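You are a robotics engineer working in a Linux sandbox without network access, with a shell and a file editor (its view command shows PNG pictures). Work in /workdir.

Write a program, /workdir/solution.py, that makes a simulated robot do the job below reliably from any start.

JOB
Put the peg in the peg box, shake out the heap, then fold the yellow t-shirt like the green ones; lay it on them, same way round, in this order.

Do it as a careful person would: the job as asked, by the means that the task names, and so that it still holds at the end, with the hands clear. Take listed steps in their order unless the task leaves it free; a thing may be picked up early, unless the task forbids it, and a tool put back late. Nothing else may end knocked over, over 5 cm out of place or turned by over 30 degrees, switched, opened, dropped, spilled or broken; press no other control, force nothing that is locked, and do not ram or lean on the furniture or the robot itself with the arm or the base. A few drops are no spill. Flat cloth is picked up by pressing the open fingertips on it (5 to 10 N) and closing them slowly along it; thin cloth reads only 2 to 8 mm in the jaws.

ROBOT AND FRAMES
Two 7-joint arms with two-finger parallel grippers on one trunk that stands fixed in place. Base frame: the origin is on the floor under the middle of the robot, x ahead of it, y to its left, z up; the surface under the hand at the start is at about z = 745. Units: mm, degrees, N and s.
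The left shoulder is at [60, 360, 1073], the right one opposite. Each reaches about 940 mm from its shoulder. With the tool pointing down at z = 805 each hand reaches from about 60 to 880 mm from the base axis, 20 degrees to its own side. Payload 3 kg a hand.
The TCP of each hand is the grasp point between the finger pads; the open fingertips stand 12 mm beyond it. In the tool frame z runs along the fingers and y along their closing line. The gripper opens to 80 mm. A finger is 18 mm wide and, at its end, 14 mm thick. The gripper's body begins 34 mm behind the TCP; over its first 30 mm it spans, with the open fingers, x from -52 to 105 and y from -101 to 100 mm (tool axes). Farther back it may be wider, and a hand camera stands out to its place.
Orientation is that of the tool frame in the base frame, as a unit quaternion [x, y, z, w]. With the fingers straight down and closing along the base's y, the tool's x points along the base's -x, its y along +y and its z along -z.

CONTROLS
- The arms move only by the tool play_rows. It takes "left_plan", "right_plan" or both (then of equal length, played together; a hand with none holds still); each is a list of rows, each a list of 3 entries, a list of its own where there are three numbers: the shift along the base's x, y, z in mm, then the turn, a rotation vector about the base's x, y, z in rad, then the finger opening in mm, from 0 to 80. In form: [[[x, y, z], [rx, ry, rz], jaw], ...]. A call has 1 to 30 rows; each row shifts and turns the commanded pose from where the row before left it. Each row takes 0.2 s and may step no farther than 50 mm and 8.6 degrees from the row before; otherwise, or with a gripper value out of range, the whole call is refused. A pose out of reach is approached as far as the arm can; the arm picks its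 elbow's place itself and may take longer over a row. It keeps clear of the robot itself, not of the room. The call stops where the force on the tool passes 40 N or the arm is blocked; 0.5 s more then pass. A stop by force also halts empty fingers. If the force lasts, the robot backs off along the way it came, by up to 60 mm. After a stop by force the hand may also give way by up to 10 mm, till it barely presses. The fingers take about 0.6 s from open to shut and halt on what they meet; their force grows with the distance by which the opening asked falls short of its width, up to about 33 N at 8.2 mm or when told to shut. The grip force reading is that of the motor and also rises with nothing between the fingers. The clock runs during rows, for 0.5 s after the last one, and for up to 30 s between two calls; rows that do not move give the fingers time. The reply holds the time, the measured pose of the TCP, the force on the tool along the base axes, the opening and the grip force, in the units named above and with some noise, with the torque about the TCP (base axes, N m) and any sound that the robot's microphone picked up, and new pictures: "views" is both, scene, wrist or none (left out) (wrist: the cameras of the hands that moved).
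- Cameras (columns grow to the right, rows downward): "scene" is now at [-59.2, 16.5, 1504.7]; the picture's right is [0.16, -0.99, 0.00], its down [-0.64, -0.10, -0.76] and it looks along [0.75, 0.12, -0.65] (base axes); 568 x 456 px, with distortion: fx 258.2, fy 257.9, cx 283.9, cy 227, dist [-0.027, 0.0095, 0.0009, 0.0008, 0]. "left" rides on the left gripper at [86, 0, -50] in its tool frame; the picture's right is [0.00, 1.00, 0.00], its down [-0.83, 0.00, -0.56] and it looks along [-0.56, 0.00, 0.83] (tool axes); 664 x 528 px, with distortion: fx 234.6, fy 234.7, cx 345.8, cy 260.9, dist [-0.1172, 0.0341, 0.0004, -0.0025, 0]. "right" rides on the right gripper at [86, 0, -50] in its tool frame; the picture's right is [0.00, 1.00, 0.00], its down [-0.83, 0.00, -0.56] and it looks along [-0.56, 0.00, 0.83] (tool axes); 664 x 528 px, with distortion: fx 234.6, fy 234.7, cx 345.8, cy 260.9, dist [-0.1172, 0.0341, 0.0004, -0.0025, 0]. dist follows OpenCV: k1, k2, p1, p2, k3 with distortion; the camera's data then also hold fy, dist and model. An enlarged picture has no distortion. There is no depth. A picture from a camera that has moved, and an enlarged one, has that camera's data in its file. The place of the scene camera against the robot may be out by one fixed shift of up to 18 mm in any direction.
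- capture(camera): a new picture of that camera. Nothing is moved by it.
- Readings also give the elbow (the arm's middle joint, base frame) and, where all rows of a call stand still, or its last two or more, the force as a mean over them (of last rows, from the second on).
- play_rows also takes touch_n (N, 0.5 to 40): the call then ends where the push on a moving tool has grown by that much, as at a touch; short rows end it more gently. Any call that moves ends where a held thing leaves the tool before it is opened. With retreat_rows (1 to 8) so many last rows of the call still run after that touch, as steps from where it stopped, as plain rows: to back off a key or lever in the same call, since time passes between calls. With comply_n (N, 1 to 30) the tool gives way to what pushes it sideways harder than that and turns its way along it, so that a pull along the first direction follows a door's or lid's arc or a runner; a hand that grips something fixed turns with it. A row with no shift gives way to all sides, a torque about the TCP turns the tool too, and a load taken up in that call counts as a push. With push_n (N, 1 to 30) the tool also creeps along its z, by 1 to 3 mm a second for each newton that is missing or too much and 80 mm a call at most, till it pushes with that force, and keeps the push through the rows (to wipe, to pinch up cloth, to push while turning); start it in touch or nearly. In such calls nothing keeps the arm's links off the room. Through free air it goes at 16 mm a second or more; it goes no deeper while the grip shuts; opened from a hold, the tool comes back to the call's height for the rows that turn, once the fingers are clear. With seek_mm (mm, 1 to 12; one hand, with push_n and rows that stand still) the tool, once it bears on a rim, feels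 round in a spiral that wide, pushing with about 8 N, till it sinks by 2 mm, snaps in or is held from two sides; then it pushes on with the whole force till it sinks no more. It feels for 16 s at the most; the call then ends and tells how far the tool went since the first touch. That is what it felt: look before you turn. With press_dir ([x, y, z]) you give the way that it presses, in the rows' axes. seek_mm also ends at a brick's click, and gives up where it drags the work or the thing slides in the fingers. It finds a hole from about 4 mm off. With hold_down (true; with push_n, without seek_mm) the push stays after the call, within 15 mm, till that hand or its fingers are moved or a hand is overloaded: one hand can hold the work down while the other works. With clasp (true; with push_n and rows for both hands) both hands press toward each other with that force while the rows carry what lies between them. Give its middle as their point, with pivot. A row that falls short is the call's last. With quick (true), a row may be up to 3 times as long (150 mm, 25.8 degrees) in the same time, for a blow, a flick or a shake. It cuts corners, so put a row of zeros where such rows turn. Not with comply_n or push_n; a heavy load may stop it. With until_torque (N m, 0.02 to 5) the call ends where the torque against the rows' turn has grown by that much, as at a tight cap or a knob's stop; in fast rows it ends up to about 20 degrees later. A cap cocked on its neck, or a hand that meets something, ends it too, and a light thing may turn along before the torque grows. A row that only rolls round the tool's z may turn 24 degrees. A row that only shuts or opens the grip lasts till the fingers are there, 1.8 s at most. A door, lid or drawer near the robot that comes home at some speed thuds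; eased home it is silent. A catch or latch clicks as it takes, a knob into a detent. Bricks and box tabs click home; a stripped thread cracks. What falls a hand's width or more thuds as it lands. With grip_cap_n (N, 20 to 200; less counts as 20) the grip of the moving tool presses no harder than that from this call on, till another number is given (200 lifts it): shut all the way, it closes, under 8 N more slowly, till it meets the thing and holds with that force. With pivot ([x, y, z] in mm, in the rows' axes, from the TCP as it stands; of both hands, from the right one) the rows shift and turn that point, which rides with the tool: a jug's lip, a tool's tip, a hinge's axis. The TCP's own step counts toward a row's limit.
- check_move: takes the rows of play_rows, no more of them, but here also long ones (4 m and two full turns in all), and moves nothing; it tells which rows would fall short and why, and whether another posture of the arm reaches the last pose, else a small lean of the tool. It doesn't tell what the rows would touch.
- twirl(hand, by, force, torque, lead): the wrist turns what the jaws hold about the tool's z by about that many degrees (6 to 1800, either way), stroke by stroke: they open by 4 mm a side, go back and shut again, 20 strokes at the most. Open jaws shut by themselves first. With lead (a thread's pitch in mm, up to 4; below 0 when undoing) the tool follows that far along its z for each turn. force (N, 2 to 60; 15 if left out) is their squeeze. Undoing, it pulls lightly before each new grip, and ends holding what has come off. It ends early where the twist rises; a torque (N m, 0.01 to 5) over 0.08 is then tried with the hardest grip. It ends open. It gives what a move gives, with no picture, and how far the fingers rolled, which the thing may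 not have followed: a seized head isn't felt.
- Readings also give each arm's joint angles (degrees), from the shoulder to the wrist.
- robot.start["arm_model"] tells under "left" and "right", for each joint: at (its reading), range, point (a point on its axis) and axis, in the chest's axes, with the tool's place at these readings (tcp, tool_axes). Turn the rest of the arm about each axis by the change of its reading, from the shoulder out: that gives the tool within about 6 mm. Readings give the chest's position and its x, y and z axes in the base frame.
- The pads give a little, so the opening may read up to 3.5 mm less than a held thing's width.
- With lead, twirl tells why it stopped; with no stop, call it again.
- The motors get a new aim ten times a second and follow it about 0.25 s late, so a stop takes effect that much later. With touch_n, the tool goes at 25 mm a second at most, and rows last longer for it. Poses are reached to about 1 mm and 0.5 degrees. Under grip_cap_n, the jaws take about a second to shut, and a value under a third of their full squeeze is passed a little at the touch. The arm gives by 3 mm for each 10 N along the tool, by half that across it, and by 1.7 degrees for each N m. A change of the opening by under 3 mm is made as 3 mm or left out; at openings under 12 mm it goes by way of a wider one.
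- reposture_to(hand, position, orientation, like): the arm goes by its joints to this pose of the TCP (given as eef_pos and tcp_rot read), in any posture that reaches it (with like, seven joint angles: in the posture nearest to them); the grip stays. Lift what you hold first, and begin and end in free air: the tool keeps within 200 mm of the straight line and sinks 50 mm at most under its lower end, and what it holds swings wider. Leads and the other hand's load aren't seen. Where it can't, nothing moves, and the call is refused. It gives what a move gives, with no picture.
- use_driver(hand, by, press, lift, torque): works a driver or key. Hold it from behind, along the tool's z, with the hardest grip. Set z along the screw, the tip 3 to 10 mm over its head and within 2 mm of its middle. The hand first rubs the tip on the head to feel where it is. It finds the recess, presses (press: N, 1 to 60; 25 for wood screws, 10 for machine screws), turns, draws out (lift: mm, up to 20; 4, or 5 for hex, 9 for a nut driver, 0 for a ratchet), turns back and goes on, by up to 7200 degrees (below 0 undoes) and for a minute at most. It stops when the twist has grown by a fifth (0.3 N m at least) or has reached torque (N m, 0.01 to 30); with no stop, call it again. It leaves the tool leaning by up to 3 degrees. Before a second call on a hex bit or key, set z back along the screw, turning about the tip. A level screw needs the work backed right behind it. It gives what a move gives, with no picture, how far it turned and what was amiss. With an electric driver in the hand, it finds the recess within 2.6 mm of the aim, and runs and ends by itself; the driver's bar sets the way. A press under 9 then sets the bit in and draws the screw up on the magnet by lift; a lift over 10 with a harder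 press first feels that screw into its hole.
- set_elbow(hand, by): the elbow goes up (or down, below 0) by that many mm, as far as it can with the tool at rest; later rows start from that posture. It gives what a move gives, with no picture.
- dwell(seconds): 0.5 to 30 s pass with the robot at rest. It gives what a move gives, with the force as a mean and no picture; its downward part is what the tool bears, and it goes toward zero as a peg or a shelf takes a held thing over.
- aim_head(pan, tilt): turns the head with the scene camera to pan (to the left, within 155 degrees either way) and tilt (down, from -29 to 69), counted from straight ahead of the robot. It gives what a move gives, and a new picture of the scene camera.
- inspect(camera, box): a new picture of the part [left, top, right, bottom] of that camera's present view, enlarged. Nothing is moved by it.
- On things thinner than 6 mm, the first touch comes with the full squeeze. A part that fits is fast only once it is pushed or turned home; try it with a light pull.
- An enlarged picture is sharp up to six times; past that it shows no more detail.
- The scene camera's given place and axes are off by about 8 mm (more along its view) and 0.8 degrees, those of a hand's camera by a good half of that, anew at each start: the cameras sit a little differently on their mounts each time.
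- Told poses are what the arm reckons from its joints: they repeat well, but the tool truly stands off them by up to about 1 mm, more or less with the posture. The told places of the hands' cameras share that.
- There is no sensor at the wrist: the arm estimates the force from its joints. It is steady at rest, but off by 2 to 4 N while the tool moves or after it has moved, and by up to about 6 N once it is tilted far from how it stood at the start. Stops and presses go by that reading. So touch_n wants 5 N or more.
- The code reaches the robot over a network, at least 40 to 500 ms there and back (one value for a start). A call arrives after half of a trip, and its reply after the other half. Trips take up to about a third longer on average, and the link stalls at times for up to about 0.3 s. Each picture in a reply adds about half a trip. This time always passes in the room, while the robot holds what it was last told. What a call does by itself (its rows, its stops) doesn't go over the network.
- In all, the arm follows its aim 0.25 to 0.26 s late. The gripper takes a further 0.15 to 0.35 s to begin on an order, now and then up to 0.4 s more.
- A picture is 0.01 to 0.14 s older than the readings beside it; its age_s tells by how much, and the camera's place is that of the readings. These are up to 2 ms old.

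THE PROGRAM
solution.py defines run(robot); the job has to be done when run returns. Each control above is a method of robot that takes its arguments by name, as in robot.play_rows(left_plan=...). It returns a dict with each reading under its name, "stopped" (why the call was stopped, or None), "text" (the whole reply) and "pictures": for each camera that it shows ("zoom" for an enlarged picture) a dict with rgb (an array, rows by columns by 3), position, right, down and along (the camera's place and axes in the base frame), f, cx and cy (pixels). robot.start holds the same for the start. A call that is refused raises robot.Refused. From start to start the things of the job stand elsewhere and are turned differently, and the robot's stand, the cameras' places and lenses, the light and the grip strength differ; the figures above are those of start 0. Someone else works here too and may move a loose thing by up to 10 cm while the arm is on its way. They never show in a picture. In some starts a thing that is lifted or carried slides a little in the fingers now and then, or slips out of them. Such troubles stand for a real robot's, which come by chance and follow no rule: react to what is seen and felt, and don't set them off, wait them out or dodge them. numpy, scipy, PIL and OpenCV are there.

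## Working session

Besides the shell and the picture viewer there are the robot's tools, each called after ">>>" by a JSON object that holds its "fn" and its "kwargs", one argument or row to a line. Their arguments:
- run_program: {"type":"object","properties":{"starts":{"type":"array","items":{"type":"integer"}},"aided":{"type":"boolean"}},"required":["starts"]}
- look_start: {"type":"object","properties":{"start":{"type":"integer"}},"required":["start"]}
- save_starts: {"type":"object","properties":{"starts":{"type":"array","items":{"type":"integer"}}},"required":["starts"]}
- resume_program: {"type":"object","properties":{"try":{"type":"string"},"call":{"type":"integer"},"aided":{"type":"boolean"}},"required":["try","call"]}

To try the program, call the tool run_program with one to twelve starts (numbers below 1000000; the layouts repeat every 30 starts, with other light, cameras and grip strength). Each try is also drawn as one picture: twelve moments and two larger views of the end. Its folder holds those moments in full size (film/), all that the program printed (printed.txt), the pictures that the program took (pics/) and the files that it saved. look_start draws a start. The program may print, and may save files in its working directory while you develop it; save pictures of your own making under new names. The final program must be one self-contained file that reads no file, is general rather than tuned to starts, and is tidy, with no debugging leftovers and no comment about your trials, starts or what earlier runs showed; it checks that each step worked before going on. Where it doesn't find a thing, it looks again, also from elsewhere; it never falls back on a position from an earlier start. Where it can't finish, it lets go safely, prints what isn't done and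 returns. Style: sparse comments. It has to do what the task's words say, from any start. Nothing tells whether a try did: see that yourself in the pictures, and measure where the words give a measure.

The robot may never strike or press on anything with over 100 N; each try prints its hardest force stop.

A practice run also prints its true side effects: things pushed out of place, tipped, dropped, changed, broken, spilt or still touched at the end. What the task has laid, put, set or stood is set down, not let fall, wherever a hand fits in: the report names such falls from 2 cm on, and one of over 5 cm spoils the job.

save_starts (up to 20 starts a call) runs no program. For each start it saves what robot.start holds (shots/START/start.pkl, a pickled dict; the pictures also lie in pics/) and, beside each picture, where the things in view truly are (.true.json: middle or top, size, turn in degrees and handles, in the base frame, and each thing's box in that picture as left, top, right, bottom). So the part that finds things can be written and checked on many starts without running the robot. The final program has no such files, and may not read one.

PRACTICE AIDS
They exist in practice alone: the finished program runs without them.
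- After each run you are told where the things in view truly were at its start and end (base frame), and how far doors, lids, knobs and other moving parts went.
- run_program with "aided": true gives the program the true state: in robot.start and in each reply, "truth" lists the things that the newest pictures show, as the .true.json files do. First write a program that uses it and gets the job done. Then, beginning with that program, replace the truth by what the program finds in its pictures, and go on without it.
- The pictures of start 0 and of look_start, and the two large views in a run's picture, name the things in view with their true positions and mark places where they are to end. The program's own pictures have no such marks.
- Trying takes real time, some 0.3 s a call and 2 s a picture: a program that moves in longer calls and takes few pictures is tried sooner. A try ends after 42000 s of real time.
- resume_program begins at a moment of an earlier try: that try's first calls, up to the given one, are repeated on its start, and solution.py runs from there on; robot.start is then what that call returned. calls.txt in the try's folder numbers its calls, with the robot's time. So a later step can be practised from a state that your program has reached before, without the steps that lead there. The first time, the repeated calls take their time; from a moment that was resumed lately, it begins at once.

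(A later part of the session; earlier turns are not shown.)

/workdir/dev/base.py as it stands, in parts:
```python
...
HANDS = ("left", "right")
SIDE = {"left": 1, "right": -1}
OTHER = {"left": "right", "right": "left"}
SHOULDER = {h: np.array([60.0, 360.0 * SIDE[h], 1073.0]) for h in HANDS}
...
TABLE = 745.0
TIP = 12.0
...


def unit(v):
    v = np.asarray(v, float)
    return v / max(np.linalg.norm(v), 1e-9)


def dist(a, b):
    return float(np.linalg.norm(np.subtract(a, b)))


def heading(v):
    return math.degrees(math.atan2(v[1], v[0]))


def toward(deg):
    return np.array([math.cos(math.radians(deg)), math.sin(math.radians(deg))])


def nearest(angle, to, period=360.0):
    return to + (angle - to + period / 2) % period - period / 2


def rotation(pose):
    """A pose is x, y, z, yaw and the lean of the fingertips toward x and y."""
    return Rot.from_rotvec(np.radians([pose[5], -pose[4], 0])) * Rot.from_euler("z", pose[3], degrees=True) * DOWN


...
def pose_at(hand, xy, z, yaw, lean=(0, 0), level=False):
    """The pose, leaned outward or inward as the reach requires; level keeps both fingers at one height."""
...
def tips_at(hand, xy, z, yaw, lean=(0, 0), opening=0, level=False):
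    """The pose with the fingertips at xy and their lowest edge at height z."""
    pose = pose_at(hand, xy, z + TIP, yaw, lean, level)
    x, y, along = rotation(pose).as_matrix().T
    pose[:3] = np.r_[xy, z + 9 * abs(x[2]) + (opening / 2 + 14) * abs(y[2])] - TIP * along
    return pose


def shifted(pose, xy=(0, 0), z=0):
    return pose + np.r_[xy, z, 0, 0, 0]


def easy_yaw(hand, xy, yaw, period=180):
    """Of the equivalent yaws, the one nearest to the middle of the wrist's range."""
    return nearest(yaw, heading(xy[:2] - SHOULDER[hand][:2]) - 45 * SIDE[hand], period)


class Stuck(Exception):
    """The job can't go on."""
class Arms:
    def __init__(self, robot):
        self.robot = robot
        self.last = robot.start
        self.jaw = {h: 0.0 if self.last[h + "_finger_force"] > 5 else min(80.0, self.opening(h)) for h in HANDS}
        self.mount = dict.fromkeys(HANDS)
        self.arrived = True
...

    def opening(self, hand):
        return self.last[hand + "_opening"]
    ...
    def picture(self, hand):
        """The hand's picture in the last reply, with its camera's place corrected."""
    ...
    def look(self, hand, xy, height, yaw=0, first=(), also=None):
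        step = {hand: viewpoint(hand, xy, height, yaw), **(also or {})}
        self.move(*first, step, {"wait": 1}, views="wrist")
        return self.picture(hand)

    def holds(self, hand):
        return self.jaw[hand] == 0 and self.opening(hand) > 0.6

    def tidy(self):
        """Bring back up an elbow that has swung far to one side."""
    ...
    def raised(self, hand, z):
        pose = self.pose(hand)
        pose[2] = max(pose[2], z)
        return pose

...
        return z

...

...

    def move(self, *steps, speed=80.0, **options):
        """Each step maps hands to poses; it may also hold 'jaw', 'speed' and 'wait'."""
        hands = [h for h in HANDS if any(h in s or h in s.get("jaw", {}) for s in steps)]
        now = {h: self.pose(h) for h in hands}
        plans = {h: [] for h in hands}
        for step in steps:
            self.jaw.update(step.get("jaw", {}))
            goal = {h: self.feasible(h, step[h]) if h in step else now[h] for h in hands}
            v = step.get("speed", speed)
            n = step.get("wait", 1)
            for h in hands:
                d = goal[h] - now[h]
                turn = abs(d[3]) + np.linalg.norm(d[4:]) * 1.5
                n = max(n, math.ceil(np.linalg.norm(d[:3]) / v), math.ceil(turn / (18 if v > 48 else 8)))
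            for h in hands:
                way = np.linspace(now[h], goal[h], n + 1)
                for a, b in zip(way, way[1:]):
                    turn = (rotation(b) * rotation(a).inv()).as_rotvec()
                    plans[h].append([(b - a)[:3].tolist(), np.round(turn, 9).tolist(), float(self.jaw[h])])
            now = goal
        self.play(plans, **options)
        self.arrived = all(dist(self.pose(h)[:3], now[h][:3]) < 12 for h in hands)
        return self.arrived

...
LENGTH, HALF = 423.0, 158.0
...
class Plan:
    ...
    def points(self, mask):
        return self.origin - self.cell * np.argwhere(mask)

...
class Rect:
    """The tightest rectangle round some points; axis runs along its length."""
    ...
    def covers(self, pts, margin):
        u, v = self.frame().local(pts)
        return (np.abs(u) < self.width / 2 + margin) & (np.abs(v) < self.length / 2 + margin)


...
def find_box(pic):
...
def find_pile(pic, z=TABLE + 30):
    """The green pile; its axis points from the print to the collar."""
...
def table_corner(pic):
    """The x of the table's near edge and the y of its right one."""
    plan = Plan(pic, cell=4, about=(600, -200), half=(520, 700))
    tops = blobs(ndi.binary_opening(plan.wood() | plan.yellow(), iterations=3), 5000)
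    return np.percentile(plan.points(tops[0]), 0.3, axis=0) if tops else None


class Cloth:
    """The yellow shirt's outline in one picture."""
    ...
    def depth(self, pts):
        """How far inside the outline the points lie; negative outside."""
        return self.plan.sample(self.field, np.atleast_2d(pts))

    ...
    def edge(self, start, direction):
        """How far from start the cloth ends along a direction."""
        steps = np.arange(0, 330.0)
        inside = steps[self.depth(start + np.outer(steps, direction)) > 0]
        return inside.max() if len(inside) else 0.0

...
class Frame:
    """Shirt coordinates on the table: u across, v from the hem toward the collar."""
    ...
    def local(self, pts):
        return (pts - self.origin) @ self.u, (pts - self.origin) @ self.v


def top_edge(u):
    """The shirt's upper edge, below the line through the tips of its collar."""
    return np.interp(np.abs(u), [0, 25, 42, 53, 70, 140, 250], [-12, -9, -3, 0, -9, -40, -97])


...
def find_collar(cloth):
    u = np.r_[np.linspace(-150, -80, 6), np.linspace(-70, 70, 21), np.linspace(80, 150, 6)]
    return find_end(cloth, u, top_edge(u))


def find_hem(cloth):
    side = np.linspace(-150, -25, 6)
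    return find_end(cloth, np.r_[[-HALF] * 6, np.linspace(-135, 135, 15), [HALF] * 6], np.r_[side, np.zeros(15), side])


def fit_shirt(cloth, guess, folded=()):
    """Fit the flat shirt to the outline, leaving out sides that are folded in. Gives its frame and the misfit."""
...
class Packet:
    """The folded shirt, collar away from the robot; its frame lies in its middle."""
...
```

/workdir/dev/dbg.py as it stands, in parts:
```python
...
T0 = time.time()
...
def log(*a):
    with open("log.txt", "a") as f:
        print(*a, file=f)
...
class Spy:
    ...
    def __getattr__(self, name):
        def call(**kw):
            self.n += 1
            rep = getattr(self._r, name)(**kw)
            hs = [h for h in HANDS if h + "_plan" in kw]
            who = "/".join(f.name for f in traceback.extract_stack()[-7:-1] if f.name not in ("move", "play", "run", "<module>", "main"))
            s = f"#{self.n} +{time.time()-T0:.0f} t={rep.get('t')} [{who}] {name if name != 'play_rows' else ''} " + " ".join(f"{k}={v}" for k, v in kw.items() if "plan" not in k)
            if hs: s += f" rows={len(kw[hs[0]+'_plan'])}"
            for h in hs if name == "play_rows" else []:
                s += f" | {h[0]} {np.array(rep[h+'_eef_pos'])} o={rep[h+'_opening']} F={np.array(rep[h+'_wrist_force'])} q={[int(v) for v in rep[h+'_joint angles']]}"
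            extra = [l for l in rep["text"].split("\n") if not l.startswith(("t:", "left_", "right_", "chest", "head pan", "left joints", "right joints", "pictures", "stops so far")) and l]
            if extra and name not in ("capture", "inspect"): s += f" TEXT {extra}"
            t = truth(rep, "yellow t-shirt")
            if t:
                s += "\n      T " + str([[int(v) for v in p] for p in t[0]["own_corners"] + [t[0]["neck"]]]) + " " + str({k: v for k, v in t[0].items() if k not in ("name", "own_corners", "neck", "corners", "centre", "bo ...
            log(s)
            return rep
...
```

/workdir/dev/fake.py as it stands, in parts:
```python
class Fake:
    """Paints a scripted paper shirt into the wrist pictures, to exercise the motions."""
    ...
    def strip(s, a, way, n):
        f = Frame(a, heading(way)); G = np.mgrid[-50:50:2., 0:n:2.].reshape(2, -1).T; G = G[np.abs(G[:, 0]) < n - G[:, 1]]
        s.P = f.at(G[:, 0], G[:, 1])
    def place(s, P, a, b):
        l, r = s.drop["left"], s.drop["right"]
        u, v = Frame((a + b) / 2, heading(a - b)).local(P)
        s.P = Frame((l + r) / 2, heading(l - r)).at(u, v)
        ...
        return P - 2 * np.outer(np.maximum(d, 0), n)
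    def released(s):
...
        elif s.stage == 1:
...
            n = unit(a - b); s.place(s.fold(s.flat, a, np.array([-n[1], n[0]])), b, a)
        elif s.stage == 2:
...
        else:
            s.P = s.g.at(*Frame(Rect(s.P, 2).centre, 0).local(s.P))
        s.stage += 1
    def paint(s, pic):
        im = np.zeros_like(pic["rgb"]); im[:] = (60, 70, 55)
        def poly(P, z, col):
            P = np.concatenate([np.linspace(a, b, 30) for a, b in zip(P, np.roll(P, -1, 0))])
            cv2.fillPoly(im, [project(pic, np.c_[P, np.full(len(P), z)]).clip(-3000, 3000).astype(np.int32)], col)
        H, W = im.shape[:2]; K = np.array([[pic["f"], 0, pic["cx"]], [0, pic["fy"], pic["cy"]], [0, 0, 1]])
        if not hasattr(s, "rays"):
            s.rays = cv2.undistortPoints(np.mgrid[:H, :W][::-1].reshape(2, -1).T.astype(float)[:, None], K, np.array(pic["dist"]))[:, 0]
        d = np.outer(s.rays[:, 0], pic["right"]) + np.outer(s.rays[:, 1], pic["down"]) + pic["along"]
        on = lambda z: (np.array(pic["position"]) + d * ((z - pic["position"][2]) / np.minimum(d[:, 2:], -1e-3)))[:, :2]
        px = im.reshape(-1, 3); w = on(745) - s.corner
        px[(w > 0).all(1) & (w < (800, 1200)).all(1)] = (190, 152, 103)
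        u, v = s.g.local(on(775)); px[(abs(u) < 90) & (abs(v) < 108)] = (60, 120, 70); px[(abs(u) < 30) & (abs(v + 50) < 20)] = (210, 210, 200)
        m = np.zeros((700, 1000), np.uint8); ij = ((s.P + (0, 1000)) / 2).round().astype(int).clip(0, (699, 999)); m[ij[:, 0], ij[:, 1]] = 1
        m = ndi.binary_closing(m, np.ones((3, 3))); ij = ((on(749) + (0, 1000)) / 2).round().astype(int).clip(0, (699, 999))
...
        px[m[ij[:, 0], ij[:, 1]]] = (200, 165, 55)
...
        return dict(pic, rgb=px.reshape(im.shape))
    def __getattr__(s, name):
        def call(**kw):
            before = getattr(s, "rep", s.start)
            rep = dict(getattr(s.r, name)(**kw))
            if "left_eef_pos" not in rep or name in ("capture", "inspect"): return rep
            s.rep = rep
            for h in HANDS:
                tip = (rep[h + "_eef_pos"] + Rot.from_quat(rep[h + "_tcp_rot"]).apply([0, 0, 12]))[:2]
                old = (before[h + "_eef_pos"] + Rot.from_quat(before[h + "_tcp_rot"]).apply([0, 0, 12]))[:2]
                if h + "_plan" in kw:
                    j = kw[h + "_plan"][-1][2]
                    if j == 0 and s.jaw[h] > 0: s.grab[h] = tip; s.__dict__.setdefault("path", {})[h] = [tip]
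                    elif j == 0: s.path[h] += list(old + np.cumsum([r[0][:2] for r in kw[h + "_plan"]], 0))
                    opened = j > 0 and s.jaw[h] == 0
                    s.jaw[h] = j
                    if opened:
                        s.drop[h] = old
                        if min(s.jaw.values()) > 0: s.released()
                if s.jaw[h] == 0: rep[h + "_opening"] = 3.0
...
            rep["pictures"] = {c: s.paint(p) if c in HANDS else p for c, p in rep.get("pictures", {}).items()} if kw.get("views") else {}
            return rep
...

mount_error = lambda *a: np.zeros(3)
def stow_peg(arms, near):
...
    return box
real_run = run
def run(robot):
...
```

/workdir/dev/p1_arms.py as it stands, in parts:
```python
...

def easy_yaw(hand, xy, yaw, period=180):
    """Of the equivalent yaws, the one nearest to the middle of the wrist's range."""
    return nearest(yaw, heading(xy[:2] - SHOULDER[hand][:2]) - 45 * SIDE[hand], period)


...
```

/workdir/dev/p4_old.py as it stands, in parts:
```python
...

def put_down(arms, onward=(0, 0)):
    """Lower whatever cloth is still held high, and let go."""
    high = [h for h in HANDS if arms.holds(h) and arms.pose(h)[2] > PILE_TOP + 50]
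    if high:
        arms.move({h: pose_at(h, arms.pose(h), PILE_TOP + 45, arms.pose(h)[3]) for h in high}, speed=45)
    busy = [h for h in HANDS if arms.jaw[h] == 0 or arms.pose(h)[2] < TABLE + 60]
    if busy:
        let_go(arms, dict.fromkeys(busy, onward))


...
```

```bash
cd /workdir; python3 - <<'E'
s=open('dev/p1_arms.py').read()
if 'UNDERSIDE' not in s:
    s=s.replace('''STILL = [0.0, 0.0, 0.0]
''','''UNDERSIDE = np.array([[x, y, -33] for x in (-52, -10, 32) for y in range(-100, 101, 25)]
                     + [[x, y, -33] for x in (60, 85, 105) for y in (-25, 0, 25)])
''')
    s=s.replace('''        self.arrived = True

''','''        self.arrived = True
        self.obstacles = {}
        self.misses = 0

''',1)
    s=s.replace('''    def force(self, hand):
        return np.array(self.last[hand + "_wrist_force"], float)

''','')
    s=s.replace('''    def move(self, *steps''','''    def floor(self, xy, margin=0):
        """The height of the table, or of what stands on it."""
        z = np.full(np.shape(xy)[:-1], TABLE)
        for rect, top in self.obstacles.values():
            z = np.where(rect.covers(xy, margin), np.maximum(z, top), z)
        return z

    def sunk(self, pose):
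        """By how much the gripper's body or its camera would be too low."""
        pts = pose[:3] + rotation(pose).apply(UNDERSIDE)
        return max(0, (np.maximum(self.floor(pts[:, :2], 10) + 2, TABLE + 9) - pts[:, 2]).max())

    def feasible(self, hand, pose):
        pose = pose_at(hand, pose, pose[2], pose[3], pose[4:])
        return shifted(pose, z=self.sunk(pose))

    def move(self, *steps''')
    s=s.replace("pose_at(h, step[h], *step[h][2:4], step[h][4:]) if h in step","self.feasible(h, step[h]) if h in step")
    open('dev/p1_arms.py','w').write(s)
E
cat > dev/p4_cloth.py <<'E'


PILE_TOP, BOX_TOP = TABLE + 42, TABLE + 57


class Area:
    """The free part of the table, and where the collar is to lie for folding."""

    def __init__(self, near, right, box, pile):
        self.near, self.box = near, box
        self.left = min(box.pts[:, 1].min(), pile.pts[:, 1].min() - 10, right + 720)
        self.middle = np.array([590, (right + self.left) / 2])
        self.collar = np.array([max(near + 22, 315), min(self.left - 278, 0)])

    def roll(self, xy):
        """The lean that lifts the left hand's camera over the peg box when its fingertips are at xy."""
        return float(np.interp(np.linalg.norm(self.box.pts - xy - (0, 90), axis=1).min(), [55, 110], [10, 0]))


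def rest(hand):
    return pose_at(hand, (520, 390 * SIDE[hand]), TABLE + 290, -45 * SIDE[hand])


def view_cloth(arms, about, z=TABLE + 4, height=470):
    """Look down on the shirt with both hands empty."""
    for shift in ((0, 0), (80, -160), (-100, 320), (0, 200), (0, -360)):
        first = [{h: arms.raised(h, TABLE + 110) for h in HANDS}]
        also = {"left": rest("left"), "jaw": dict.fromkeys(HANDS, 80)}
        about = np.add(about, shift)
        cloth = Cloth(arms.look("right", about, height, first=first, also=also), about, z)
        arrived = arms.arrived
        if not arrived:
            arms.move({h: shifted(arms.pose(h), (0, 80 * SIDE[h]), 30) for h in HANDS})
        arms.tidy()
        if arrived and cloth.area > 8000:
            return cloth
    raise Stuck("the yellow t-shirt can't be seen")


def pinch_pose(arms, hand, xy, yaw, lean, opening):
    """Fingertips just over the surface. At the limits of its reach the hand leans less as asked, or turns."""
    z = arms.floor(xy) + (0.7 if arms.misses == 0 else -0.3)
    for turn in sorted(range(-200, 201, 10), key=lambda a: min(abs(a), abs(abs(a) - 180) + 35)):
        if abs(yaw + turn - easy_yaw(hand, xy, 0, 1)) < 155:
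            turned = Frame((0, 0), 90 + nearest(turn, 0, 180)).at(*lean)
            for share in (1, 0.5, 0):
                pose = tips_at(hand, xy, z, yaw + turn, share * turned, opening, level=True)
                if dist(arms.feasible(hand, pose), pose) < 0.1:
                    return pose
    return None


def pinch(arms, spots, opening=40):
    """Press the open fingertips on the cloth and shut them slowly; spots gives each hand its xy, yaw and lean."""
    low = {h: pinch_pose(arms, h, *spot, opening) for h, spot in spots.items()}
    held = False
    if all(pose is not None for pose in low.values()):
        def at(z):
            return {h: shifted(pose, z=z) for h, pose in low.items()}

        up = {h: arms.raised(h, TABLE + 90) for h in spots}
        if arms.move({**up, "jaw": dict.fromkeys(spots, opening)}, at(70), {**at(16), "speed": 30}):
            tilt = min(abs(rotation(pose).as_matrix()[2, 1]) for pose in low.values())
            shut = [{**at(-k * (0.2 + 0.3 * tilt * opening)), "jaw": dict.fromkeys(spots, (1 - k) * opening)} for k in (0.25, 0.5, 0.75, 1)]
            arms.move({**at(0), "speed": 9}, *shut, {"wait": 2})
            held = not arms.last["stopped"] and all(arms.holds(h) for h in spots)
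    arms.misses = 0 if held else arms.misses + 1
    return held


def let_go(arms, onward, opening=40):
    """Open the hands and draw them up and on, each along its own direction."""
    away = {h: shifted(arms.pose(h), 18 * np.asarray(way), 8) for h, way in onward.items()}
    clear = {h: shifted(away[h], 10 * np.asarray(way), 70) for h, way in onward.items()}
    arms.move({"jaw": dict.fromkeys(onward, opening)}, away, clear, speed=40)


def put_down(arms, onward=(0, 0)):
    """Lower whatever cloth is still held high, and let go."""
    high = [h for h in HANDS if arms.holds(h) and arms.pose(h)[2] > PILE_TOP + 40]
    if high:
        arms.move({h: pose_at(h, arms.pose(h), PILE_TOP + 30, arms.pose(h)[3]) for h in high}, speed=45)
    busy = [h for h in HANDS if arms.jaw[h] == 0 or arms.pose(h)[2] < TABLE + 60]
    if busy:
        let_go(arms, dict.fromkeys(busy, onward))


def shake(poses, times=2):
    low = {h: shifted(p, z=-70) for h, p in poses.items()}
    return [{**low, "speed": 140}, {**poses, "speed": 140}] * times


def lifted(arms, hands, by):
    return {h: shifted(arms.pose(h), z=by) for h in hands}


def spots_abreast(points, pitch=0, area=None):
    """Both hands side by side, closing across the line between them; pitch leans their tips away from the robot."""
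    frame = Frame((0, 0), heading(points["left"] - points["right"]) - 90)
    spots = {}
    for hand, xy in points.items():
        across, ahead = frame.local(xy - SHOULDER[hand][:2])
        far = np.interp(math.hypot(across, ahead), [420, 560], [0, 1])
        # Close to its shoulder a hand leans well only within its arm's plane; farther out the wrists keep apart.
        roll = (1 - far) * pitch * np.clip(across / max(ahead, 1), -1, 1)
        if dist(*points.values()) < 200:
            roll += far * (3 if hand == "left" else -9)
        if area:
            roll -= area.roll(points["left"]) * (1.3 if hand == "left" else 0.6)
        spots[hand] = xy, frame.angle - 90 * SIDE[hand], roll * frame.u + pitch * frame.v
    return spots


def abreast(frame, v, z, gap, pitch=0):
    spots = spots_abreast({h: frame.at(-SIDE[h] * gap / 2, v) for h in HANDS}, pitch)
    return {h: tips_at(h, xy, z, yaw, lean) for h, (xy, yaw, lean) in spots.items()}


def span(arms):
    return dist(*(pose[:3] + rotation(pose).apply([0, 0, TIP]) for pose in map(arms.pose, HANDS)))


def pinch_end(arms, area, frame, u, v):
    """Take the cloth at two points that lie left and right of a frame's middle."""
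    right, left = sorted((frame.at(s * u, v - 4 * min(arms.misses, 3)) for s in (1, -1)), key=lambda p: p[1])
    return pinch(arms, spots_abreast({"left": left, "right": right}, 0, area))


def tip_spot(arms, hand, cloth, score):
    tip, inward = cloth.tip(score)
    yaw = easy_yaw(hand, tip, heading(inward), 360)
    return tip + (14 + 14 * min(arms.misses, 3)) * inward, yaw, (0, 0)


def trail(arms, hand, start, end, yaw, also=None):
    """Shake what the hand holds, then trail it over the table so that its lowest tip lies last."""
    top = {hand: pose_at(hand, start, start[2], yaw)}
    arms.move({**lifted(arms, [hand], 150), **(also or {})}, top, *shake(top), {hand: pose_at(hand, end, end[2], yaw), "speed": 65})
    return arms.arrived and arms.holds(hand)


def open_heap(arms, area, cloth):
    """Take the heap by its top and shake it out."""
    top = cloth.pts[np.argmax(cloth.depth(cloth.pts) - cloth.away(cloth.pts.mean(0)))]
    x, y = area.near + 300, area.left - 170
    shaken = False
    for z in (70, 45, 25):
        over = {"right": pose_at("right", top, TABLE + 155, 90), "jaw": {"right": 50}}
        arms.move(over, {"right": pose_at("right", top, TABLE + z, 90), "speed": 40}, {"jaw": {"right": 0}})
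        if arms.holds("right"):
            shaken = trail(arms, "right", (x, y, TABLE + 470), (x, y - 400, TABLE + 40), -55)
            break
    put_down(arms)
    return shaken


def spread(arms, area):
    """Shake the cloth between both hands and lay it down away from the robot."""
    frame, gap = Frame((max(400, area.near + 60), max(area.middle[1], area.collar[1] - 30)), 0), span(arms)
    high = abreast(frame, 0, TABLE + 385, gap)
    arms.move(lifted(arms, HANDS, 90), high, *shake(high, 3), abreast(frame, 0, TABLE + 305, gap),
              {**abreast(frame, 330, TABLE + 20, gap), "speed": 60})
    put_down(arms, (1, 0))


def draw_out(arms, area, cloth, hand, score):
    """Hang the cloth from a tip, take its lowest tip with the other hand and spread it between the two."""
    other, side = OTHER[hand], SIDE[hand]
    y = np.clip(area.middle[1] - side * 230, -330, 330)
    start, end = np.array([area.near + 260, y, TABLE + 540]), np.array([max(area.near + 170, 420), y + side * 560, TABLE + 95])
    aside = pose_at(other, (470, min(side * y - 330, -390) * side), TABLE + 260, 45 * side)
    spot = tip_spot(arms, hand, cloth, score)
    arms.move({hand: pose_at(hand, spot[0], TABLE + 140, easy_yaw(hand, spot[0], spot[1])), other: aside})
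    if not (pinch(arms, {hand: spot}) and trail(arms, hand, start, end, -80 * side)):
        return False
    about = (start + 0.25 * (end - start))[:2]
    for _ in range(3):
        first = [{other: arms.raised(other, TABLE + 110), "jaw": {other: 80}}]
        cloth = Cloth(arms.look(other, about, 380, 80 * side, first), about)
        if cloth.area > 5000:
            score = cloth.away(end[:2]) * (side * (end[1] - cloth.pts[:, 1]) > 0)
            if pinch(arms, {other: tip_spot(arms, other, cloth, score)}):
                spread(arms, area)
                return True
    return False


def spread_by_tips(arms, area, cloth, hand):
    """Spread it anew between the tip that this hand held and the tip that hung lowest."""
    x, y = cloth.pts.T
    score = {hand: SIDE[hand] * y + 0.3 * x, OTHER[hand]: -0.5 * SIDE[hand] * y - x}
    if not pinch(arms, {h: tip_spot(arms, h, cloth, score[h]) for h in HANDS}):
        return False
    spread(arms, area)
    return True


def spread_by_hem(arms, area, hem):
    """Shake the shirt upside down, which frees its shoulders, and lay those down nearest to the robot."""
    if not pinch_end(arms, area, hem, HALF - 20, -10):
        return False
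    frame, gap = Frame((max(370, area.near + 50), area.collar[1]), 0), span(arms)
    high = abreast(frame, 120, TABLE + LENGTH + 100, gap)
    arms.move(lifted(arms, HANDS, 150), high, *shake(high, 3), abreast(frame, 0, TABLE + LENGTH + 10, gap),
              {**abreast(frame, 440, TABLE + 50, gap), "speed": 55})
    put_down(arms, (1, 0))
    return True


def lay_flat(arms, area, collar):
    """Take the shirt by its shoulders, shake it and lay it down, collar toward the robot."""
    if not pinch_end(arms, area, collar, HALF, top_edge(HALF) - 8):
        return False
    gap, drop = span(arms), LENGTH + top_edge(HALF) - 10
    frame = Frame(area.collar + (LENGTH - drop, 0), 0)
    high = abreast(frame, drop - 40, TABLE + drop + 100, gap)
    if arms.move(lifted(arms, HANDS, 150), high, *shake(high, 3)):
        arms.move(abreast(frame, min(drop + 95, 850 - frame.origin[0]), TABLE + drop + 45, gap), {"wait": 1},
                  abreast(frame, 50, TABLE + 28, gap), {**abreast(frame, 0, TABLE + 8, gap), "speed": 30}, speed=48)
    put_down(arms, (-1, 0))
    return True


def sleeve_tip(cloth, frame, side):
    u, v = frame.local(cloth.pts)
    return cloth.tip(side * u + 0.3 * v)[0]


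def flatten(arms, area, cloth):
    """Shake the shirt out till it lies flat and face down, collar toward the robot. Gives its outline and frame."""
    hand, done = "left", [None]
    for _ in range(18):
        (collar, collar_misfit), (hem, hem_misfit) = find_collar(cloth), find_hem(cloth)
        has_collar = collar_misfit < 3.3 and cloth.area > 76000 and abs(collar.v[0]) > 0.5 and arms.misses < 3
        has_hem = hem_misfit < 6 and abs(hem.v[0]) > 0.5 and arms.misses < 5
        note(arms, "state", done[-1], cloth.area, cloth.printed, collar_misfit, hem_misfit, arms.misses)
        if has_collar and done[-1] == "shoulders" and not cloth.printed:
            frame, misfit = fit_shirt(cloth, collar)
            sleeves = [abs(frame.local(sleeve_tip(cloth, frame, s))[0]) for s in (1, -1)]
            note(arms, "flat", frame.origin, frame.angle, misfit, sleeves)
            if misfit < 7 and min(sleeves) > HALF + 50 and dist(frame.origin, area.collar) < 45 and frame.v[0] < -0.99:
                return cloth, Frame(frame.origin, nearest(frame.angle, 180))
        x, y = cloth.pts.T
        if cloth.printed and cloth.area > 115000 and (has_collar and collar.v[0] < 0 or has_hem and hem.v[0] > 0):
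            # Bringing its left sleeve to the right turns it over.
            hand = "right"
            step = draw_out(arms, area, cloth, hand, y - 0.3 * x) and "tip"
        elif has_collar and done[-2:] != ["shoulders"] * 2:
            step = lay_flat(arms, area, collar) and "shoulders"
        elif has_hem and done[-2:] != ["hem"] * 2:
            step = spread_by_hem(arms, area, hem) and "hem"
        elif done[-1] == "tip" and cloth.area > 70000 and arms.misses < 5:
            step = spread_by_tips(arms, area, cloth, hand) and "tips"
        else:
            hand = "left" if y.max() > -300 and arms.misses % 4 < 3 else "right"
            score = cloth.away(cloth.pts.mean(0) - (0, 160 * SIDE[hand])) * (arms.floor(cloth.pts, 30) < BOX_TOP)
            step = draw_out(arms, area, cloth, hand, score) and "tip"
        done += [step] if step else []
        put_down(arms)
        cloth = view_cloth(arms, area.collar + (LENGTH / 2 if step == "shoulders" else 260, 0))
    raise Stuck("the t-shirt won't lie flat")
E
cat > dev/p5_fold.py <<'E'


def fold_side(arms, cloth, frame, side, half, pull):
    """Fold one side in along a line that far from the middle, after pulling the shirt toward that side.
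    The left hand takes the sleeve, the right one the end of the hem."""
    out, yaw, inset = side * frame.u, frame.angle - 180, 4 * min(arms.misses, 3)
    waist = frame.at(0, 35 - LENGTH)
    spot = {"left": sleeve_tip(cloth, frame, side) - (12 + 2 * inset) * out - 6 * frame.v,
            "right": waist + (cloth.edge(waist, out) - 6 - inset) * out}
    spots = {h: (spot[h], yaw, (0, 0)) for h in HANDS}
    # A finger that closes outward takes the cloth from farther in.
    radius = {h: (spot[h] - frame.origin) @ out - half - 12 for h in HANDS}
    if side < 0:
        spots["left"] = spot["left"] - 4 * out, yaw - 60, 12 * toward(yaw - 60)
        radius["left"] += 6
        arms.move({"left": pose_at("left", frame.at(60, -105), TABLE + 130, yaw - 60),
                   "right": pose_at("right", spot["right"], TABLE + 100, yaw)})
    if not pinch(arms, spots):
        return False
    yaws = {h: arms.pose(h)[3] for h in HANDS}

    def on_arc(hand, angle, lean=0):
        c, s = toward(angle)
        xy = spot[hand] + (pull + radius[hand] * (c - 1)) * out
        return tips_at(hand, xy, TABLE + 3 + 0.8 * radius[hand] * s + angle / 16, yaws[hand], lean * out)

    steps = [{"left": on_arc("left", a, 12) if side < 0 else on_arc("left", min(a, 140), -a / 12), "right": on_arc("right", a)}
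             for a in (50, 80, 110, 140, 162, 180)]
    if pull:
        steps[:1] = [{h: shifted(on_arc(h, 25 if h == "left" else 55), by * out) for h in HANDS} for by in (-pull, 18)]
    arms.move(*steps, speed=45)
    if side > 0 and arms.arrived:
        let_go(arms, {"right": -out}, 30)
        arms.move({"right": pose_at("right", (540, arms.pose("right")[1] - 400), TABLE + 240, yaw), "speed": 110},
                  {"left": on_arc("left", 160, 5), "speed": 45}, {"left": on_arc("left", 180, 20), "speed": 45})
    put_down(arms, -out)
    return True


def fold_length(arms, area, cloth, frame):
    """Fold the shoulders over onto the hem."""
    ahead, gap = Frame(frame.origin, frame.angle - 180), 140
    start = 11 + 3 * min(arms.misses, 3) - top_edge(gap / 2)
    if not pinch(arms, spots_abreast({h: ahead.at(-SIDE[h] * gap / 2, start) for h in HANDS}, 5)):
        return False
    gap += 4
    # Lifting the shoulders draws the hem nearer, to where both hands can take it later.
    reach = min(SHOULDER[h][0] + math.sqrt(740 ** 2 - (ahead.at(-SIDE[h] * gap / 2, LENGTH)[1] - SHOULDER[h][1]) ** 2) for h in HANDS)
    slide = np.clip(ahead.at(0, LENGTH)[0] - reach, 0, 120)
    hem = LENGTH - slide
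    rise = abreast(ahead, start + max(0, 40 - 2 * slide), TABLE + max(90, 55 + 1.27 * slide), gap)
    if arms.move(abreast(ahead, start, TABLE + 20, gap, 5), rise, abreast(ahead, hem - 280, TABLE + 150, gap),
                 abreast(ahead, hem - 170, TABLE + 165, gap), speed=45, views="wrist"):
        seen = Cloth(arms.picture("right"), ahead.at(0, hem))
        found = hem - 100 + np.median([seen.edge(ahead.at(u, hem - 100), ahead.v) for u in (-60, -30, 0, 30, 60)])
        note(arms, "hem", slide, hem, found)
        hem = found if abs(found - hem) < 70 else hem
        arms.move(*(abreast(ahead, hem + v, TABLE + z, gap, pitch)
                    for v, z, pitch in ((-105, 135, -4), (-52, 90, -8), (-29, 50, -11), (-22, 20, -13))), speed=45)
    put_down(arms, ahead.v)
    return True


def fold(arms, area, cloth, frame, pile):
    """Fold the flat shirt to the pile's size. Gives its outline, and whether each fold came out straight."""
    half, done = pile.width / 2, []
    pull = np.clip(min(area.left - 185, -140) - frame.origin[1], 0, 120)
    while len(done) < 2:
        side = -1 if done else 1
        pull = pull if side > 0 and pull > 15 else 0
        if fold_side(arms, cloth, frame, side, half, pull):
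            done.append(side)
            frame = Frame(frame.at(pull, 0), frame.angle)
        put_down(arms)
        cloth = view_cloth(arms, frame.at(0, -LENGTH / 2))
        frame, misfit = fit_shirt(cloth, frame, done)
        creases = np.array([cloth.edge(frame.at(0, v), s * frame.u) for s in done for v in (-60, -130, -210, -300, -400)])
        note(arms, "folded", done, pull, frame.origin, frame.angle, misfit, creases)
        if misfit > 10 or (np.abs(creases - half - 3) > 18).any() or arms.misses > 3:
            return cloth, False
    while arms.misses < 4:
        folded = fold_length(arms, area, cloth, frame)
        put_down(arms)
        cloth = view_cloth(arms, frame.at(0, -0.6 * LENGTH), TABLE + (10 if folded else 4))
        if folded:
            return cloth, True
        frame, _ = fit_shirt(cloth, frame, done)
    return cloth, False


def view_pile(arms, about):
    for shift in ((0, 0), (0, 0), (60, -120), (0, 240), (-150, -120)):
        about = np.add(about, shift)
        pile = find_pile(arms.look("left", about, 400, also={"right": rest("right"), "jaw": {"left": 80}}))
        if pile and pile.whole and pile.mark is not None:
            arms.obstacles["pile"] = pile, PILE_TOP
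            return pile
        about = pile.centre if pile else about
    raise Stuck("the green t-shirts can't be seen")


def is_neat(packet, pile):
    return (packet.cloth.printed and packet.stray < 15
            and -18 < packet.width - pile.width < 27 and -18 < packet.length - pile.length < 27)


def carry(arms, area, packet, there):
    """Take the folded shirt by its collar end, let it hang, and lay it down from its fold on, with its middle there."""
    here, gap, opening = packet.frame, 140, 50
    lines = {h: here.at(-SIDE[h] * gap / 2, 0) for h in HANDS}
    grip = np.mean([packet.cloth.edge(lines[h], here.v) for h in HANDS]) - 16 - 3 * min(arms.misses, 3)
    if not pinch(arms, spots_abreast({h: lines[h] + grip * here.v for h in HANDS}, -10, area), opening):
        put_down(arms)
        return False
    note(arms, "grip")
    gap += 4
    drop, end = grip + packet.length / 2 - 12, grip - 16
    low, top = arms.floor(here.origin), arms.floor(there.origin)
    if arms.move(abreast(here, grip - 20, low + 90, gap), abreast(here, grip - 110, low + drop + 10, gap),
                 abreast(here, grip - 130, PILE_TOP + drop + 60, gap), speed=45):
        note(arms, "lifted")
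        way = ((1.05, 1.0), (0.75, 0.85), (0.45, 0.6), (0.2, 0.3), (0.07, 0.1), (0, 0))
        arms.move(abreast(there, end - drop - 10, PILE_TOP + drop + 50, gap), {"wait": 1},
                  *(abreast(there, end - back * drop, top + 12 + up * drop, gap) for back, up in way), speed=45)
    put_down(arms, there.v, opening)
    return True


def stack(arms, area, cloth, pile):
    """Lay the folded shirt on the pile. Gives its outline, and whether it lies there neatly."""
    packet = Packet(cloth)
    home = packet.frame
    for _ in range(5):
        note(arms, "packet", packet.frame.origin, packet.frame.angle, packet.width, packet.length, packet.stray, cloth.printed)
        if not is_neat(packet, pile):
            break
        pile = view_pile(arms, pile.centre)
        if carry(arms, area, packet, pile.frame()):
            first = [{h: arms.raised(h, PILE_TOP + 120) for h in HANDS}]
            pic = arms.look("left", pile.centre, 400, first=first, also={"right": rest("right"), "jaw": dict.fromkeys(HANDS, 80)})
            cloth = Cloth(pic, pile.centre, PILE_TOP + 10)
            if cloth.area > 8000:
                packet = Packet(cloth)
                u, v = pile.frame().local(cloth.pts)
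                beyond = np.r_[u.max(), -u.min(), v.max(), -v.min()] - np.repeat([pile.width, pile.length], 2) / 2
                note(arms, "stacked", pile.frame().local(packet.frame.origin), packet.frame.angle - pile.frame().angle, packet.width, packet.length, packet.stray, beyond)
                if is_neat(packet, pile) and np.abs(beyond).max() < 20:
                    return cloth, True
                arms.tidy()
                if pile.covers(packet.frame.origin, 60) and not (is_neat(packet, pile) and carry(arms, area, packet, home)):
                    break
        cloth = view_cloth(arms, home.origin, TABLE + 10)
        packet = Packet(cloth)
    return cloth, False


def do_job(arms, todo):
    pics = {**{h: arms.picture(h) for h in HANDS}, "scene": arms.last["pictures"]["scene"]}
    box = find_box(pics["left"]) or find_box(pics["scene"])
    box = stow_peg(arms, box.centre if box else arms.pose("left")[:2])
    arms.obstacles["box"] = box, BOX_TOP
    todo.pop(0)

    pile = find_pile(arms.picture("left")) or find_pile(pics["scene"])
    pile = view_pile(arms, pile.centre if pile else box.centre)
    area = Area(table_corner(arms.picture("left"))[0], table_corner(pics["right"])[1], box, pile)
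    note(arms, "area", area.near, area.left, area.middle, area.collar, pile.centre, pile.width, pile.length)
    heap = Cloth(arms.picture("right"), area.middle + (120, -80), TABLE + 40)
    for _ in range(4):
        heap = view_cloth(arms, heap.pts.mean(0) if heap.area > 5000 else area.middle, TABLE + 25, 380)
        if open_heap(arms, area, heap):
            break
    cloth = view_cloth(arms, area.middle)
    for _ in range(4):
        cloth, frame = flatten(arms, area, cloth)
        del todo[:-2]
        cloth, folded = fold(arms, area, cloth, frame, pile)
        if folded:
            cloth, stacked = stack(arms, area, cloth, pile)
            if stacked:
                todo.clear()
                return
        note(arms, "again")
    raise Stuck("the t-shirt doesn't come out neat")


def run(robot):
    arms = Arms(robot)
    todo = ["put the peg in its box", "shake out the heap", "fold the t-shirt", "lay it on the green ones"]
    try:
        do_job(arms, todo)
    except (Stuck, robot.Refused) as reason:
        put_down(arms)
        print(f"Not done: {', '.join(todo)} ({reason}).")
E
sed -i 's/^def put_down(arms, onward=(0, 0)):/def put_down(arms, onward=(0, 0), opening=36):/; s/let_go(arms, dict.fromkeys(busy, onward))/let_go(arms, dict.fromkeys(busy, onward), opening)/' dev/p4_cloth.py
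cat > dev/e6.py <<'E'

def note(arms, what, *values):
    log("NOTE", what, *[np.round(v, 1).tolist() if not isinstance(v, (str, bool, np.bool_, type(None))) else v for v in values])
    if what == "lifted":
        arms.robot.inspect(camera="scene", box=[150, 60, 510, 400])
    if arms.last["t"] > LIMIT.get(what, 900) or what in ("state", "again") and time.time() - T0 > REAL:
        raise Stuck("time cap " + what)

LIMIT = {"state": 150, "again": 0}; REAL = 4500
job = run
def run(robot):
    R = Spy(robot); job(R)
    R.inspect(camera="scene", box=[100, 120, 460, 420])
E
cat > dev/mk.sh <<'E'
cd /workdir; cat dev/p1_arms.py dev/p2_vision.py > dev/base.py
cat dev/p1_arms.py dev/p2_vision.py dev/p3_peg.py dev/p4_cloth.py dev/p5_fold.py "$@" > solution.py; python3 -c "import solution"
E
python3 - <<'E'
s=open('/workdir/dev/fake.py').read()
a=s.index('    def released(s):'); b=s.index('    def paint')
s=s[:a]+'''    def released(s):
        if s.stage == 0: s.strip(s.drop["right"], (0, 1), 300)
        elif s.stage == 1:
            a, b = np.array([-150., -415]), np.array([208., -150])
            n = unit(a - b); s.place(s.fold(s.flat, a, np.array([-n[1], n[0]])), b, a)
        elif s.stage == 2:
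            u = HALF; s.place(s.flat, np.array([u, top_edge(u) - 10]), np.array([-u, top_edge(u) - 10]))
        elif s.stage < 5:
            h = "right"; n = np.array({3: (0, 1), 4: (0, -1)}[s.stage], float)
            pull = max(0, max((p - s.grab[h]) @ n for p in s.path[h]) + 3); pull *= pull > 10
            s.P = s.fold(s.P + pull * n, (s.grab[h] + pull * n + s.drop[h]) / 2 - 12 * n, n)
        elif s.stage == 5:
            s.P = s.fold(s.P, np.array([s.P[:, 0].max() - 212, 0]), np.array([-1., 0]))
        else:
            s.P = s.g.at(*Frame(Rect(s.P, 2).centre, 0).local(s.P))
        s.stage += 1
'''+s[b:]
s=s.replace('''        px[m[ij[:, 0], ij[:, 1]]] = (200, 165, 55)
''','''        if s.stage > 6: ij = ((on(797) + (0, 1000)) / 2).round().astype(int).clip(0, (699, 999))
        px[m[ij[:, 0], ij[:, 1]]] = (200, 165, 55)
        if s.stage > 5: px[np.linalg.norm(on(749) - s.P.mean(0), axis=1) < 30] = (210, 210, 200)
''')
s=s.replace('''            rep["pictures"] = {c''','''            if s.stage == 1 and kw.get("views") and s.jaw["left"] == 0: s.strip(np.array(rep["left_eef_pos"][:2]), (90, -560), 470)
            if s.stage == 5 and kw.get("views") and s.jaw["left"] == 0: s.P = s.P + (min(0, rep["left_eef_pos"][0] + 175 - s.P[:, 0].max()), 0)
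            rep["pictures"] = {c''')
a=s.index('def dry_start'); s=s[:a]+'''mount_error = lambda *a: np.zeros(3)
def stow_peg(arms, near):
    box = find_box(arms.picture("left")) or find_box(arms.last["pictures"]["scene"])
    arms.look("left", near, 330)
    return box
real_run = run
def run(robot):
    real_run(Fake(robot, 0))
'''
open('/workdir/dev/fake.py','w').write(s)
E
cat > dev/mock.sh <<'E'
cd /workdir; sh dev/mk.sh dev/dbg.py dev/e6.py dev/fake.py; cd out; for k in "$@"; do rm -f log.txt; python3 ../dev/mock.py $k 2>&1 | tail -7; grep -A1 REACH log.txt | cut -c1-110 | grep -v "^--" | head -6; cp log.txt log$k.txt; done; cd ..; sh dev/mk.sh dev/dbg.py dev/e6.py; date
E
sh dev/mock.sh 9; grep NOTE out/log9.txt | cut -c1-200
```

```text
END 9 133.4
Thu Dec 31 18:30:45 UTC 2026
NOTE area 232.0 4.0 [590.0, -352.0] [315.0, -274.0] [406.9, 142.8] 183.2 219.4
NOTE state None 27944.0 False 6.6 21.1 0
NOTE state tip 105544.0 False 0.5 12.8 0
NOTE state shoulders 142548.0 False 0.7 0.6 0
NOTE flat [314.0, -274.5] -179.8 0.7 [247.8, 247.4]
NOTE folded [1] 93.5 [313.2, -179.6] 180.0 0.2 [94.0, 92.0, 94.0, 92.0, 93.0]
NOTE folded [1, -1] 0 [314.2, -179.6] 180.2 0.7 [92.0, 92.0, 92.0, 92.0, 91.0, 93.0, 91.0, 91.0, 93.0, 92.0]
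NOTE hem 102.5 320.5 327.5
NOTE packet [534.6, -179.1] 0.2 183.0 211.6 1.1 True
NOTE grip
NOTE lifted
NOTE stacked [-0.1, 0.5] 0.1 186.6 215.4 1.0 [1.7, 1.8, -1.4, -1.3]
```

```bash
cd /workdir; python3 - <<'E'
s=open('dev/p1_arms.py').read()
s=s.replace('''def easy_yaw(hand, xy, yaw, period=180):
    """Of the equivalent yaws, the one nearest to the middle of the wrist's range."""
    return nearest(yaw, heading(xy[:2] - SHOULDER[hand][:2]) - 45 * SIDE[hand], period)
''','''def mid_yaw(hand, xy):
    """The middle of the wrist's range."""
    return heading(xy[:2] - SHOULDER[hand][:2]) - 45 * SIDE[hand]


def easy_yaw(hand, xy, yaw, period=180):
    return nearest(yaw, mid_yaw(hand, xy), period)
''')
open('dev/p1_arms.py','w').write(s)
s=open('dev/p4_cloth.py').read().replace("easy_yaw(hand, xy, 0, 1)","mid_yaw(hand, xy)")
open('dev/p4_cloth.py','w').write(s)
s=open('dev/e6.py').read()
s=s.replace("job = run\n",'''real_pinch_pose = pinch_pose
def pinch_pose(arms, hand, xy, yaw, lean, opening):
    p = real_pinch_pose(arms, hand, xy, yaw, lean, opening)
    log("   PP", hand[0], np.round(xy), round(yaw), np.round(lean), "->", None if p is None else (round(float(p[2]), 1), round(p[3] - yaw), np.round(p[4:]).astype(int).tolist()))
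    return p
job = run
''')
open('dev/e6.py','w').write(s)
s=open('dev/dbg.py').read().replace("{np.array(rep[h+'_eef_pos'])} o=","{np.array(rep[h+'_eef_pos'][:2])} {rep[h+'_eef_pos'][2]} o=")
open('dev/dbg.py','w').write(s)
E
sh dev/mock.sh 0 1 5 9 14 25 26 27 28 | grep -v END; for k in 0 1 5 9 14 25 26 27 28; do echo "== $k $(grep 'NOTE area' out/log$k.txt | cut -c10-)"; grep PP out/log$k.txt | sed 's/\.\([] ]\)/\1/g; s/   PP //; s/\[ */[/g' | tr -s ' ' | grep -v "(757.7, 0, .0, 0.)" | tr '\n' ';'; echo; done
```

```text
   REACH right [542. 405. 826.] 712
#49 +4 t=125.6 [stack/carry/put_down/let_go]   rows=4 | l [531. 558.] 889.2 o=50.0 F=[0. 0. 0.] q=[4, 0, 0, 11
   REACH left [ 608. -330. 1285.] 712
   REACH left [ 608. -330. 1285.] 712
   REACH left [ 608. -330. 1285.] 712
#11 +2 t=29.4 [do_job/flatten/draw_out/trail]  quick=True rows=24 | l [518. 230.] 840.0 o=3.0 F=[0. 0. 0.] q=[
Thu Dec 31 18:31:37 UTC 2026
== 0  288.0 306.0 [590.0, -51.0] [315, 0] [444.0, 469.1] 183.0 218.8
l [625 208] -127 [8 10] -> (759.4, 0, [8, 10]);r [437 -46] 53 [4 5] -> (758.6, 0, [4, 5]);r [702 151] 0 [0 0] -> (759.9, 0, [18, 0]);l [418 -231] -60 [6 -10] -> (759.3, 0, [6, -10]);l [334 71] -90 [5 -5] -> (761.4, 0, [5, -5]);r [334 -69] 90 [5 5] -> (761.4, 0, [5, 5]);l [719 71] -90 [-10 -3] -> (764.7, 0, [-10, -3]);r [718 -69] 90 [-10 9] -> (765.5, 0, [-10, 9]);
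== 1  280.0 262.0 [590.0, -97.0] [315.0, -16.0] [448.0, 397.0] 183.1 218.6
l [624 192] -126 [8 10] -> (759.4, 0, [8, 10]);r [437 -63] 54 [4 5] -> (758.6, 0, [4, 5]);r [702 135] 0 [0 0] -> (759.5, 0, [14, 0]);l [418 -247] -60 [6 -10] -> (759.3, 0, [6, -10]);l [334 55] -90 [5 -5] -> (761.4, 0, [5, -5]);r [334 -85] 90 [5 5] -> (761.4, 0, [5, 5]);l [719 55] -90 [-10 -3] -> (764.7, 0, [-10, -3]);r [719 -85] 90 [-10 9] -> (765.5, 0, [-10, 9]);
== 5  308.0 58.0 [590.0, -301.3] [330.0, -220.0] [442.1, 209.1] 183.1 219.0
l [608 -229] -89 [0 0] -> (759.3, 0, [0, -12]);l [624 -12] -126 [8 10] -> (759.4, 0, [8, 10]);r [437 -267] 54 [4 5] -> (758.6, 0, [4, 5]);l [434 -369] -60 [6 -10] -> (759.5, 0, [7, -12]);l [349 -68] -90 [5 -4] -> (761.2, 0, [5, -4]);r [350 -208] 90 [5 3] -> (761.0, 0, [5, 3]);l [654 -68] -90 [-10 10] -> (761.8, 0, [-5, 5]);r [654 -208] 90 [-10 15] -> (766.1, 0, [-10, 15]);
== 9  232.0 4.0 [590.0, -352.0] [315.0, -274.0] [406.9, 142.8] 183.2 219.4
l [533 -285] -92 [0 0] -> (759.1, 0, [0, -10]);l [624 -66] -126 [8 10] -> (759.4, 10, [6, 12]);r [437 -321] 54 [4 5] -> (758.6, 0, [4, 5]);l [418 -411] -60 [6 -10] -> (760.5, -180, [14, -24]);l [334 -110] -90 [5 -3] -> (761.1, 0, [5, -3]);r [334 -250] 90 [5 2] -> (761.7, 0, [5, -8]);l [624 -109] -90 [-10 10] -> (761.8, 0, [-5, 5]);r [625 -249] 90 [-10 15] -> (766.1, 0, [-10, 15]);
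== 14  224.0 308.0 [590.0, -52.0] [315, 0] [393.0, 455.0] 183.1 219.0
l [625 208] -127 [8 10] -> (759.4, 0, [8, 10]);r [437 -46] 53 [4 5] -> (758.6, 0, [4, 5]);r [702 151] 0 [0 0] -> (759.9, 0, [18, 0]);l [418 -231] -60 [6 -10] -> (759.3, 0, [6, -10]);l [334 71] -90 [5 -5] -> (761.4, 0, [5, -5]);r [334 -69] 90 [5 5] -> (761.4, 0, [5, 5]);l [719 71] -90 [-10 -3] -> (764.7, 0, [-10, -3]);r [718 -69] 90 [-10 9] -> (765.5, 0, [-10, 9]);
== 25  296.0 60.0 [590.0, -300.0] [318.0, -218.0] [454.8, 182.8] 183.3 219.2
l [597 -228] -91 [0 0] -> (758.8, 0, [0, -8]);l [624 -10] -126 [8 10] -> (759.4, 0, [8, 10]);r [437 -265] 54 [4 5] -> (758.6, 0, [4, 5]);l [422 -369] -60 [6 -10] -> (759.3, 0, [6, -10]);l [337 -68] -90 [5 -4] -> (761.2, 0, [5, -4]);r [338 -208] 90 [5 3] -> (761.0, 0, [5, 3]);l [654 -68] -90 [-10 10] -> (761.8, 0, [-5, 5]);r [654 -208] 90 [-10 15] -> (766.1, 0, [-10, 15]);
== 26  336.0 214.0 [590.0, -145.0] [358.0, -64.0] [497.1, 333.9] 183.4 219.0
l [624 144] -126 [6 8] -> (759.1, 0, [6, 8]);r [437 -111] 54 [3 4] -> (758.4, 0, [3, 4]);r [745 87] 0 [0 0] -> (759.7, 0, [16, 0]);l [462 -296] -60 [6 -10] -> (759.3, 0, [6, -10]);l [377 7] -90 [5 -4] -> (761.2, 0, [5, -4]);r [378 -133] 90 [5 4] -> (761.2, 0, [5, 4]);l [699 7] -90 [-10 -3] -> (764.7, 0, [-10, -3]);r [699 -133] 90 [-10 9] -> (765.5, 0, [-10, 9]);
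== 27  348.0 106.0 [590.0, -249.0] [370.0, -172.0] [508.9, 277.1] 183.0 219.4
l [649 -181] -91 [0 0] -> (759.1, 0, [0, -10]);l [634 36] -127 [6 7] -> (759.0, 0, [6, 7]);r [445 -218] 53 [3 3] -> (758.3, 0, [3, 3]);l [474 -369] -60 [6 -10] -> (760.2, -180, [11, -19]);l [389 -68] -90 [5 -3] -> (761.1, 0, [5, -3]);r [390 -208] 90 [5 2] -> (761.0, 0, [5, 2]);l [662 -68] -90 [-10 -2] -> (764.5, 0, [-10, -2]);r [662 -208] 90 [-10 10] -> (765.6, 0, [-10, 10]);
== 28  232.0 108.0 [590.0, -252.0] [315.0, -170.0] [398.0, 293.8] 182.5 218.6
l [624 38] -126 [8 10] -> (759.4, 0, [8, 10]);r [437 -217] 54 [4 5] -> (758.6, 0, [4, 5]);l [418 -369] -60 [6 -10] -> (759.3, 0, [6, -10]);l [334 -68] -90 [5 -4] -> (761.2, 0, [5, -4]);r [334 -208] 90 [5 3] -> (761.0, 0, [5, 3]);l [653 -68] -90 [-10 2] -> (764.5, 0, [-10, 2]);r [653 -208] 90 [-10 11] -> (765.8, 0, [-10, 11]);
```

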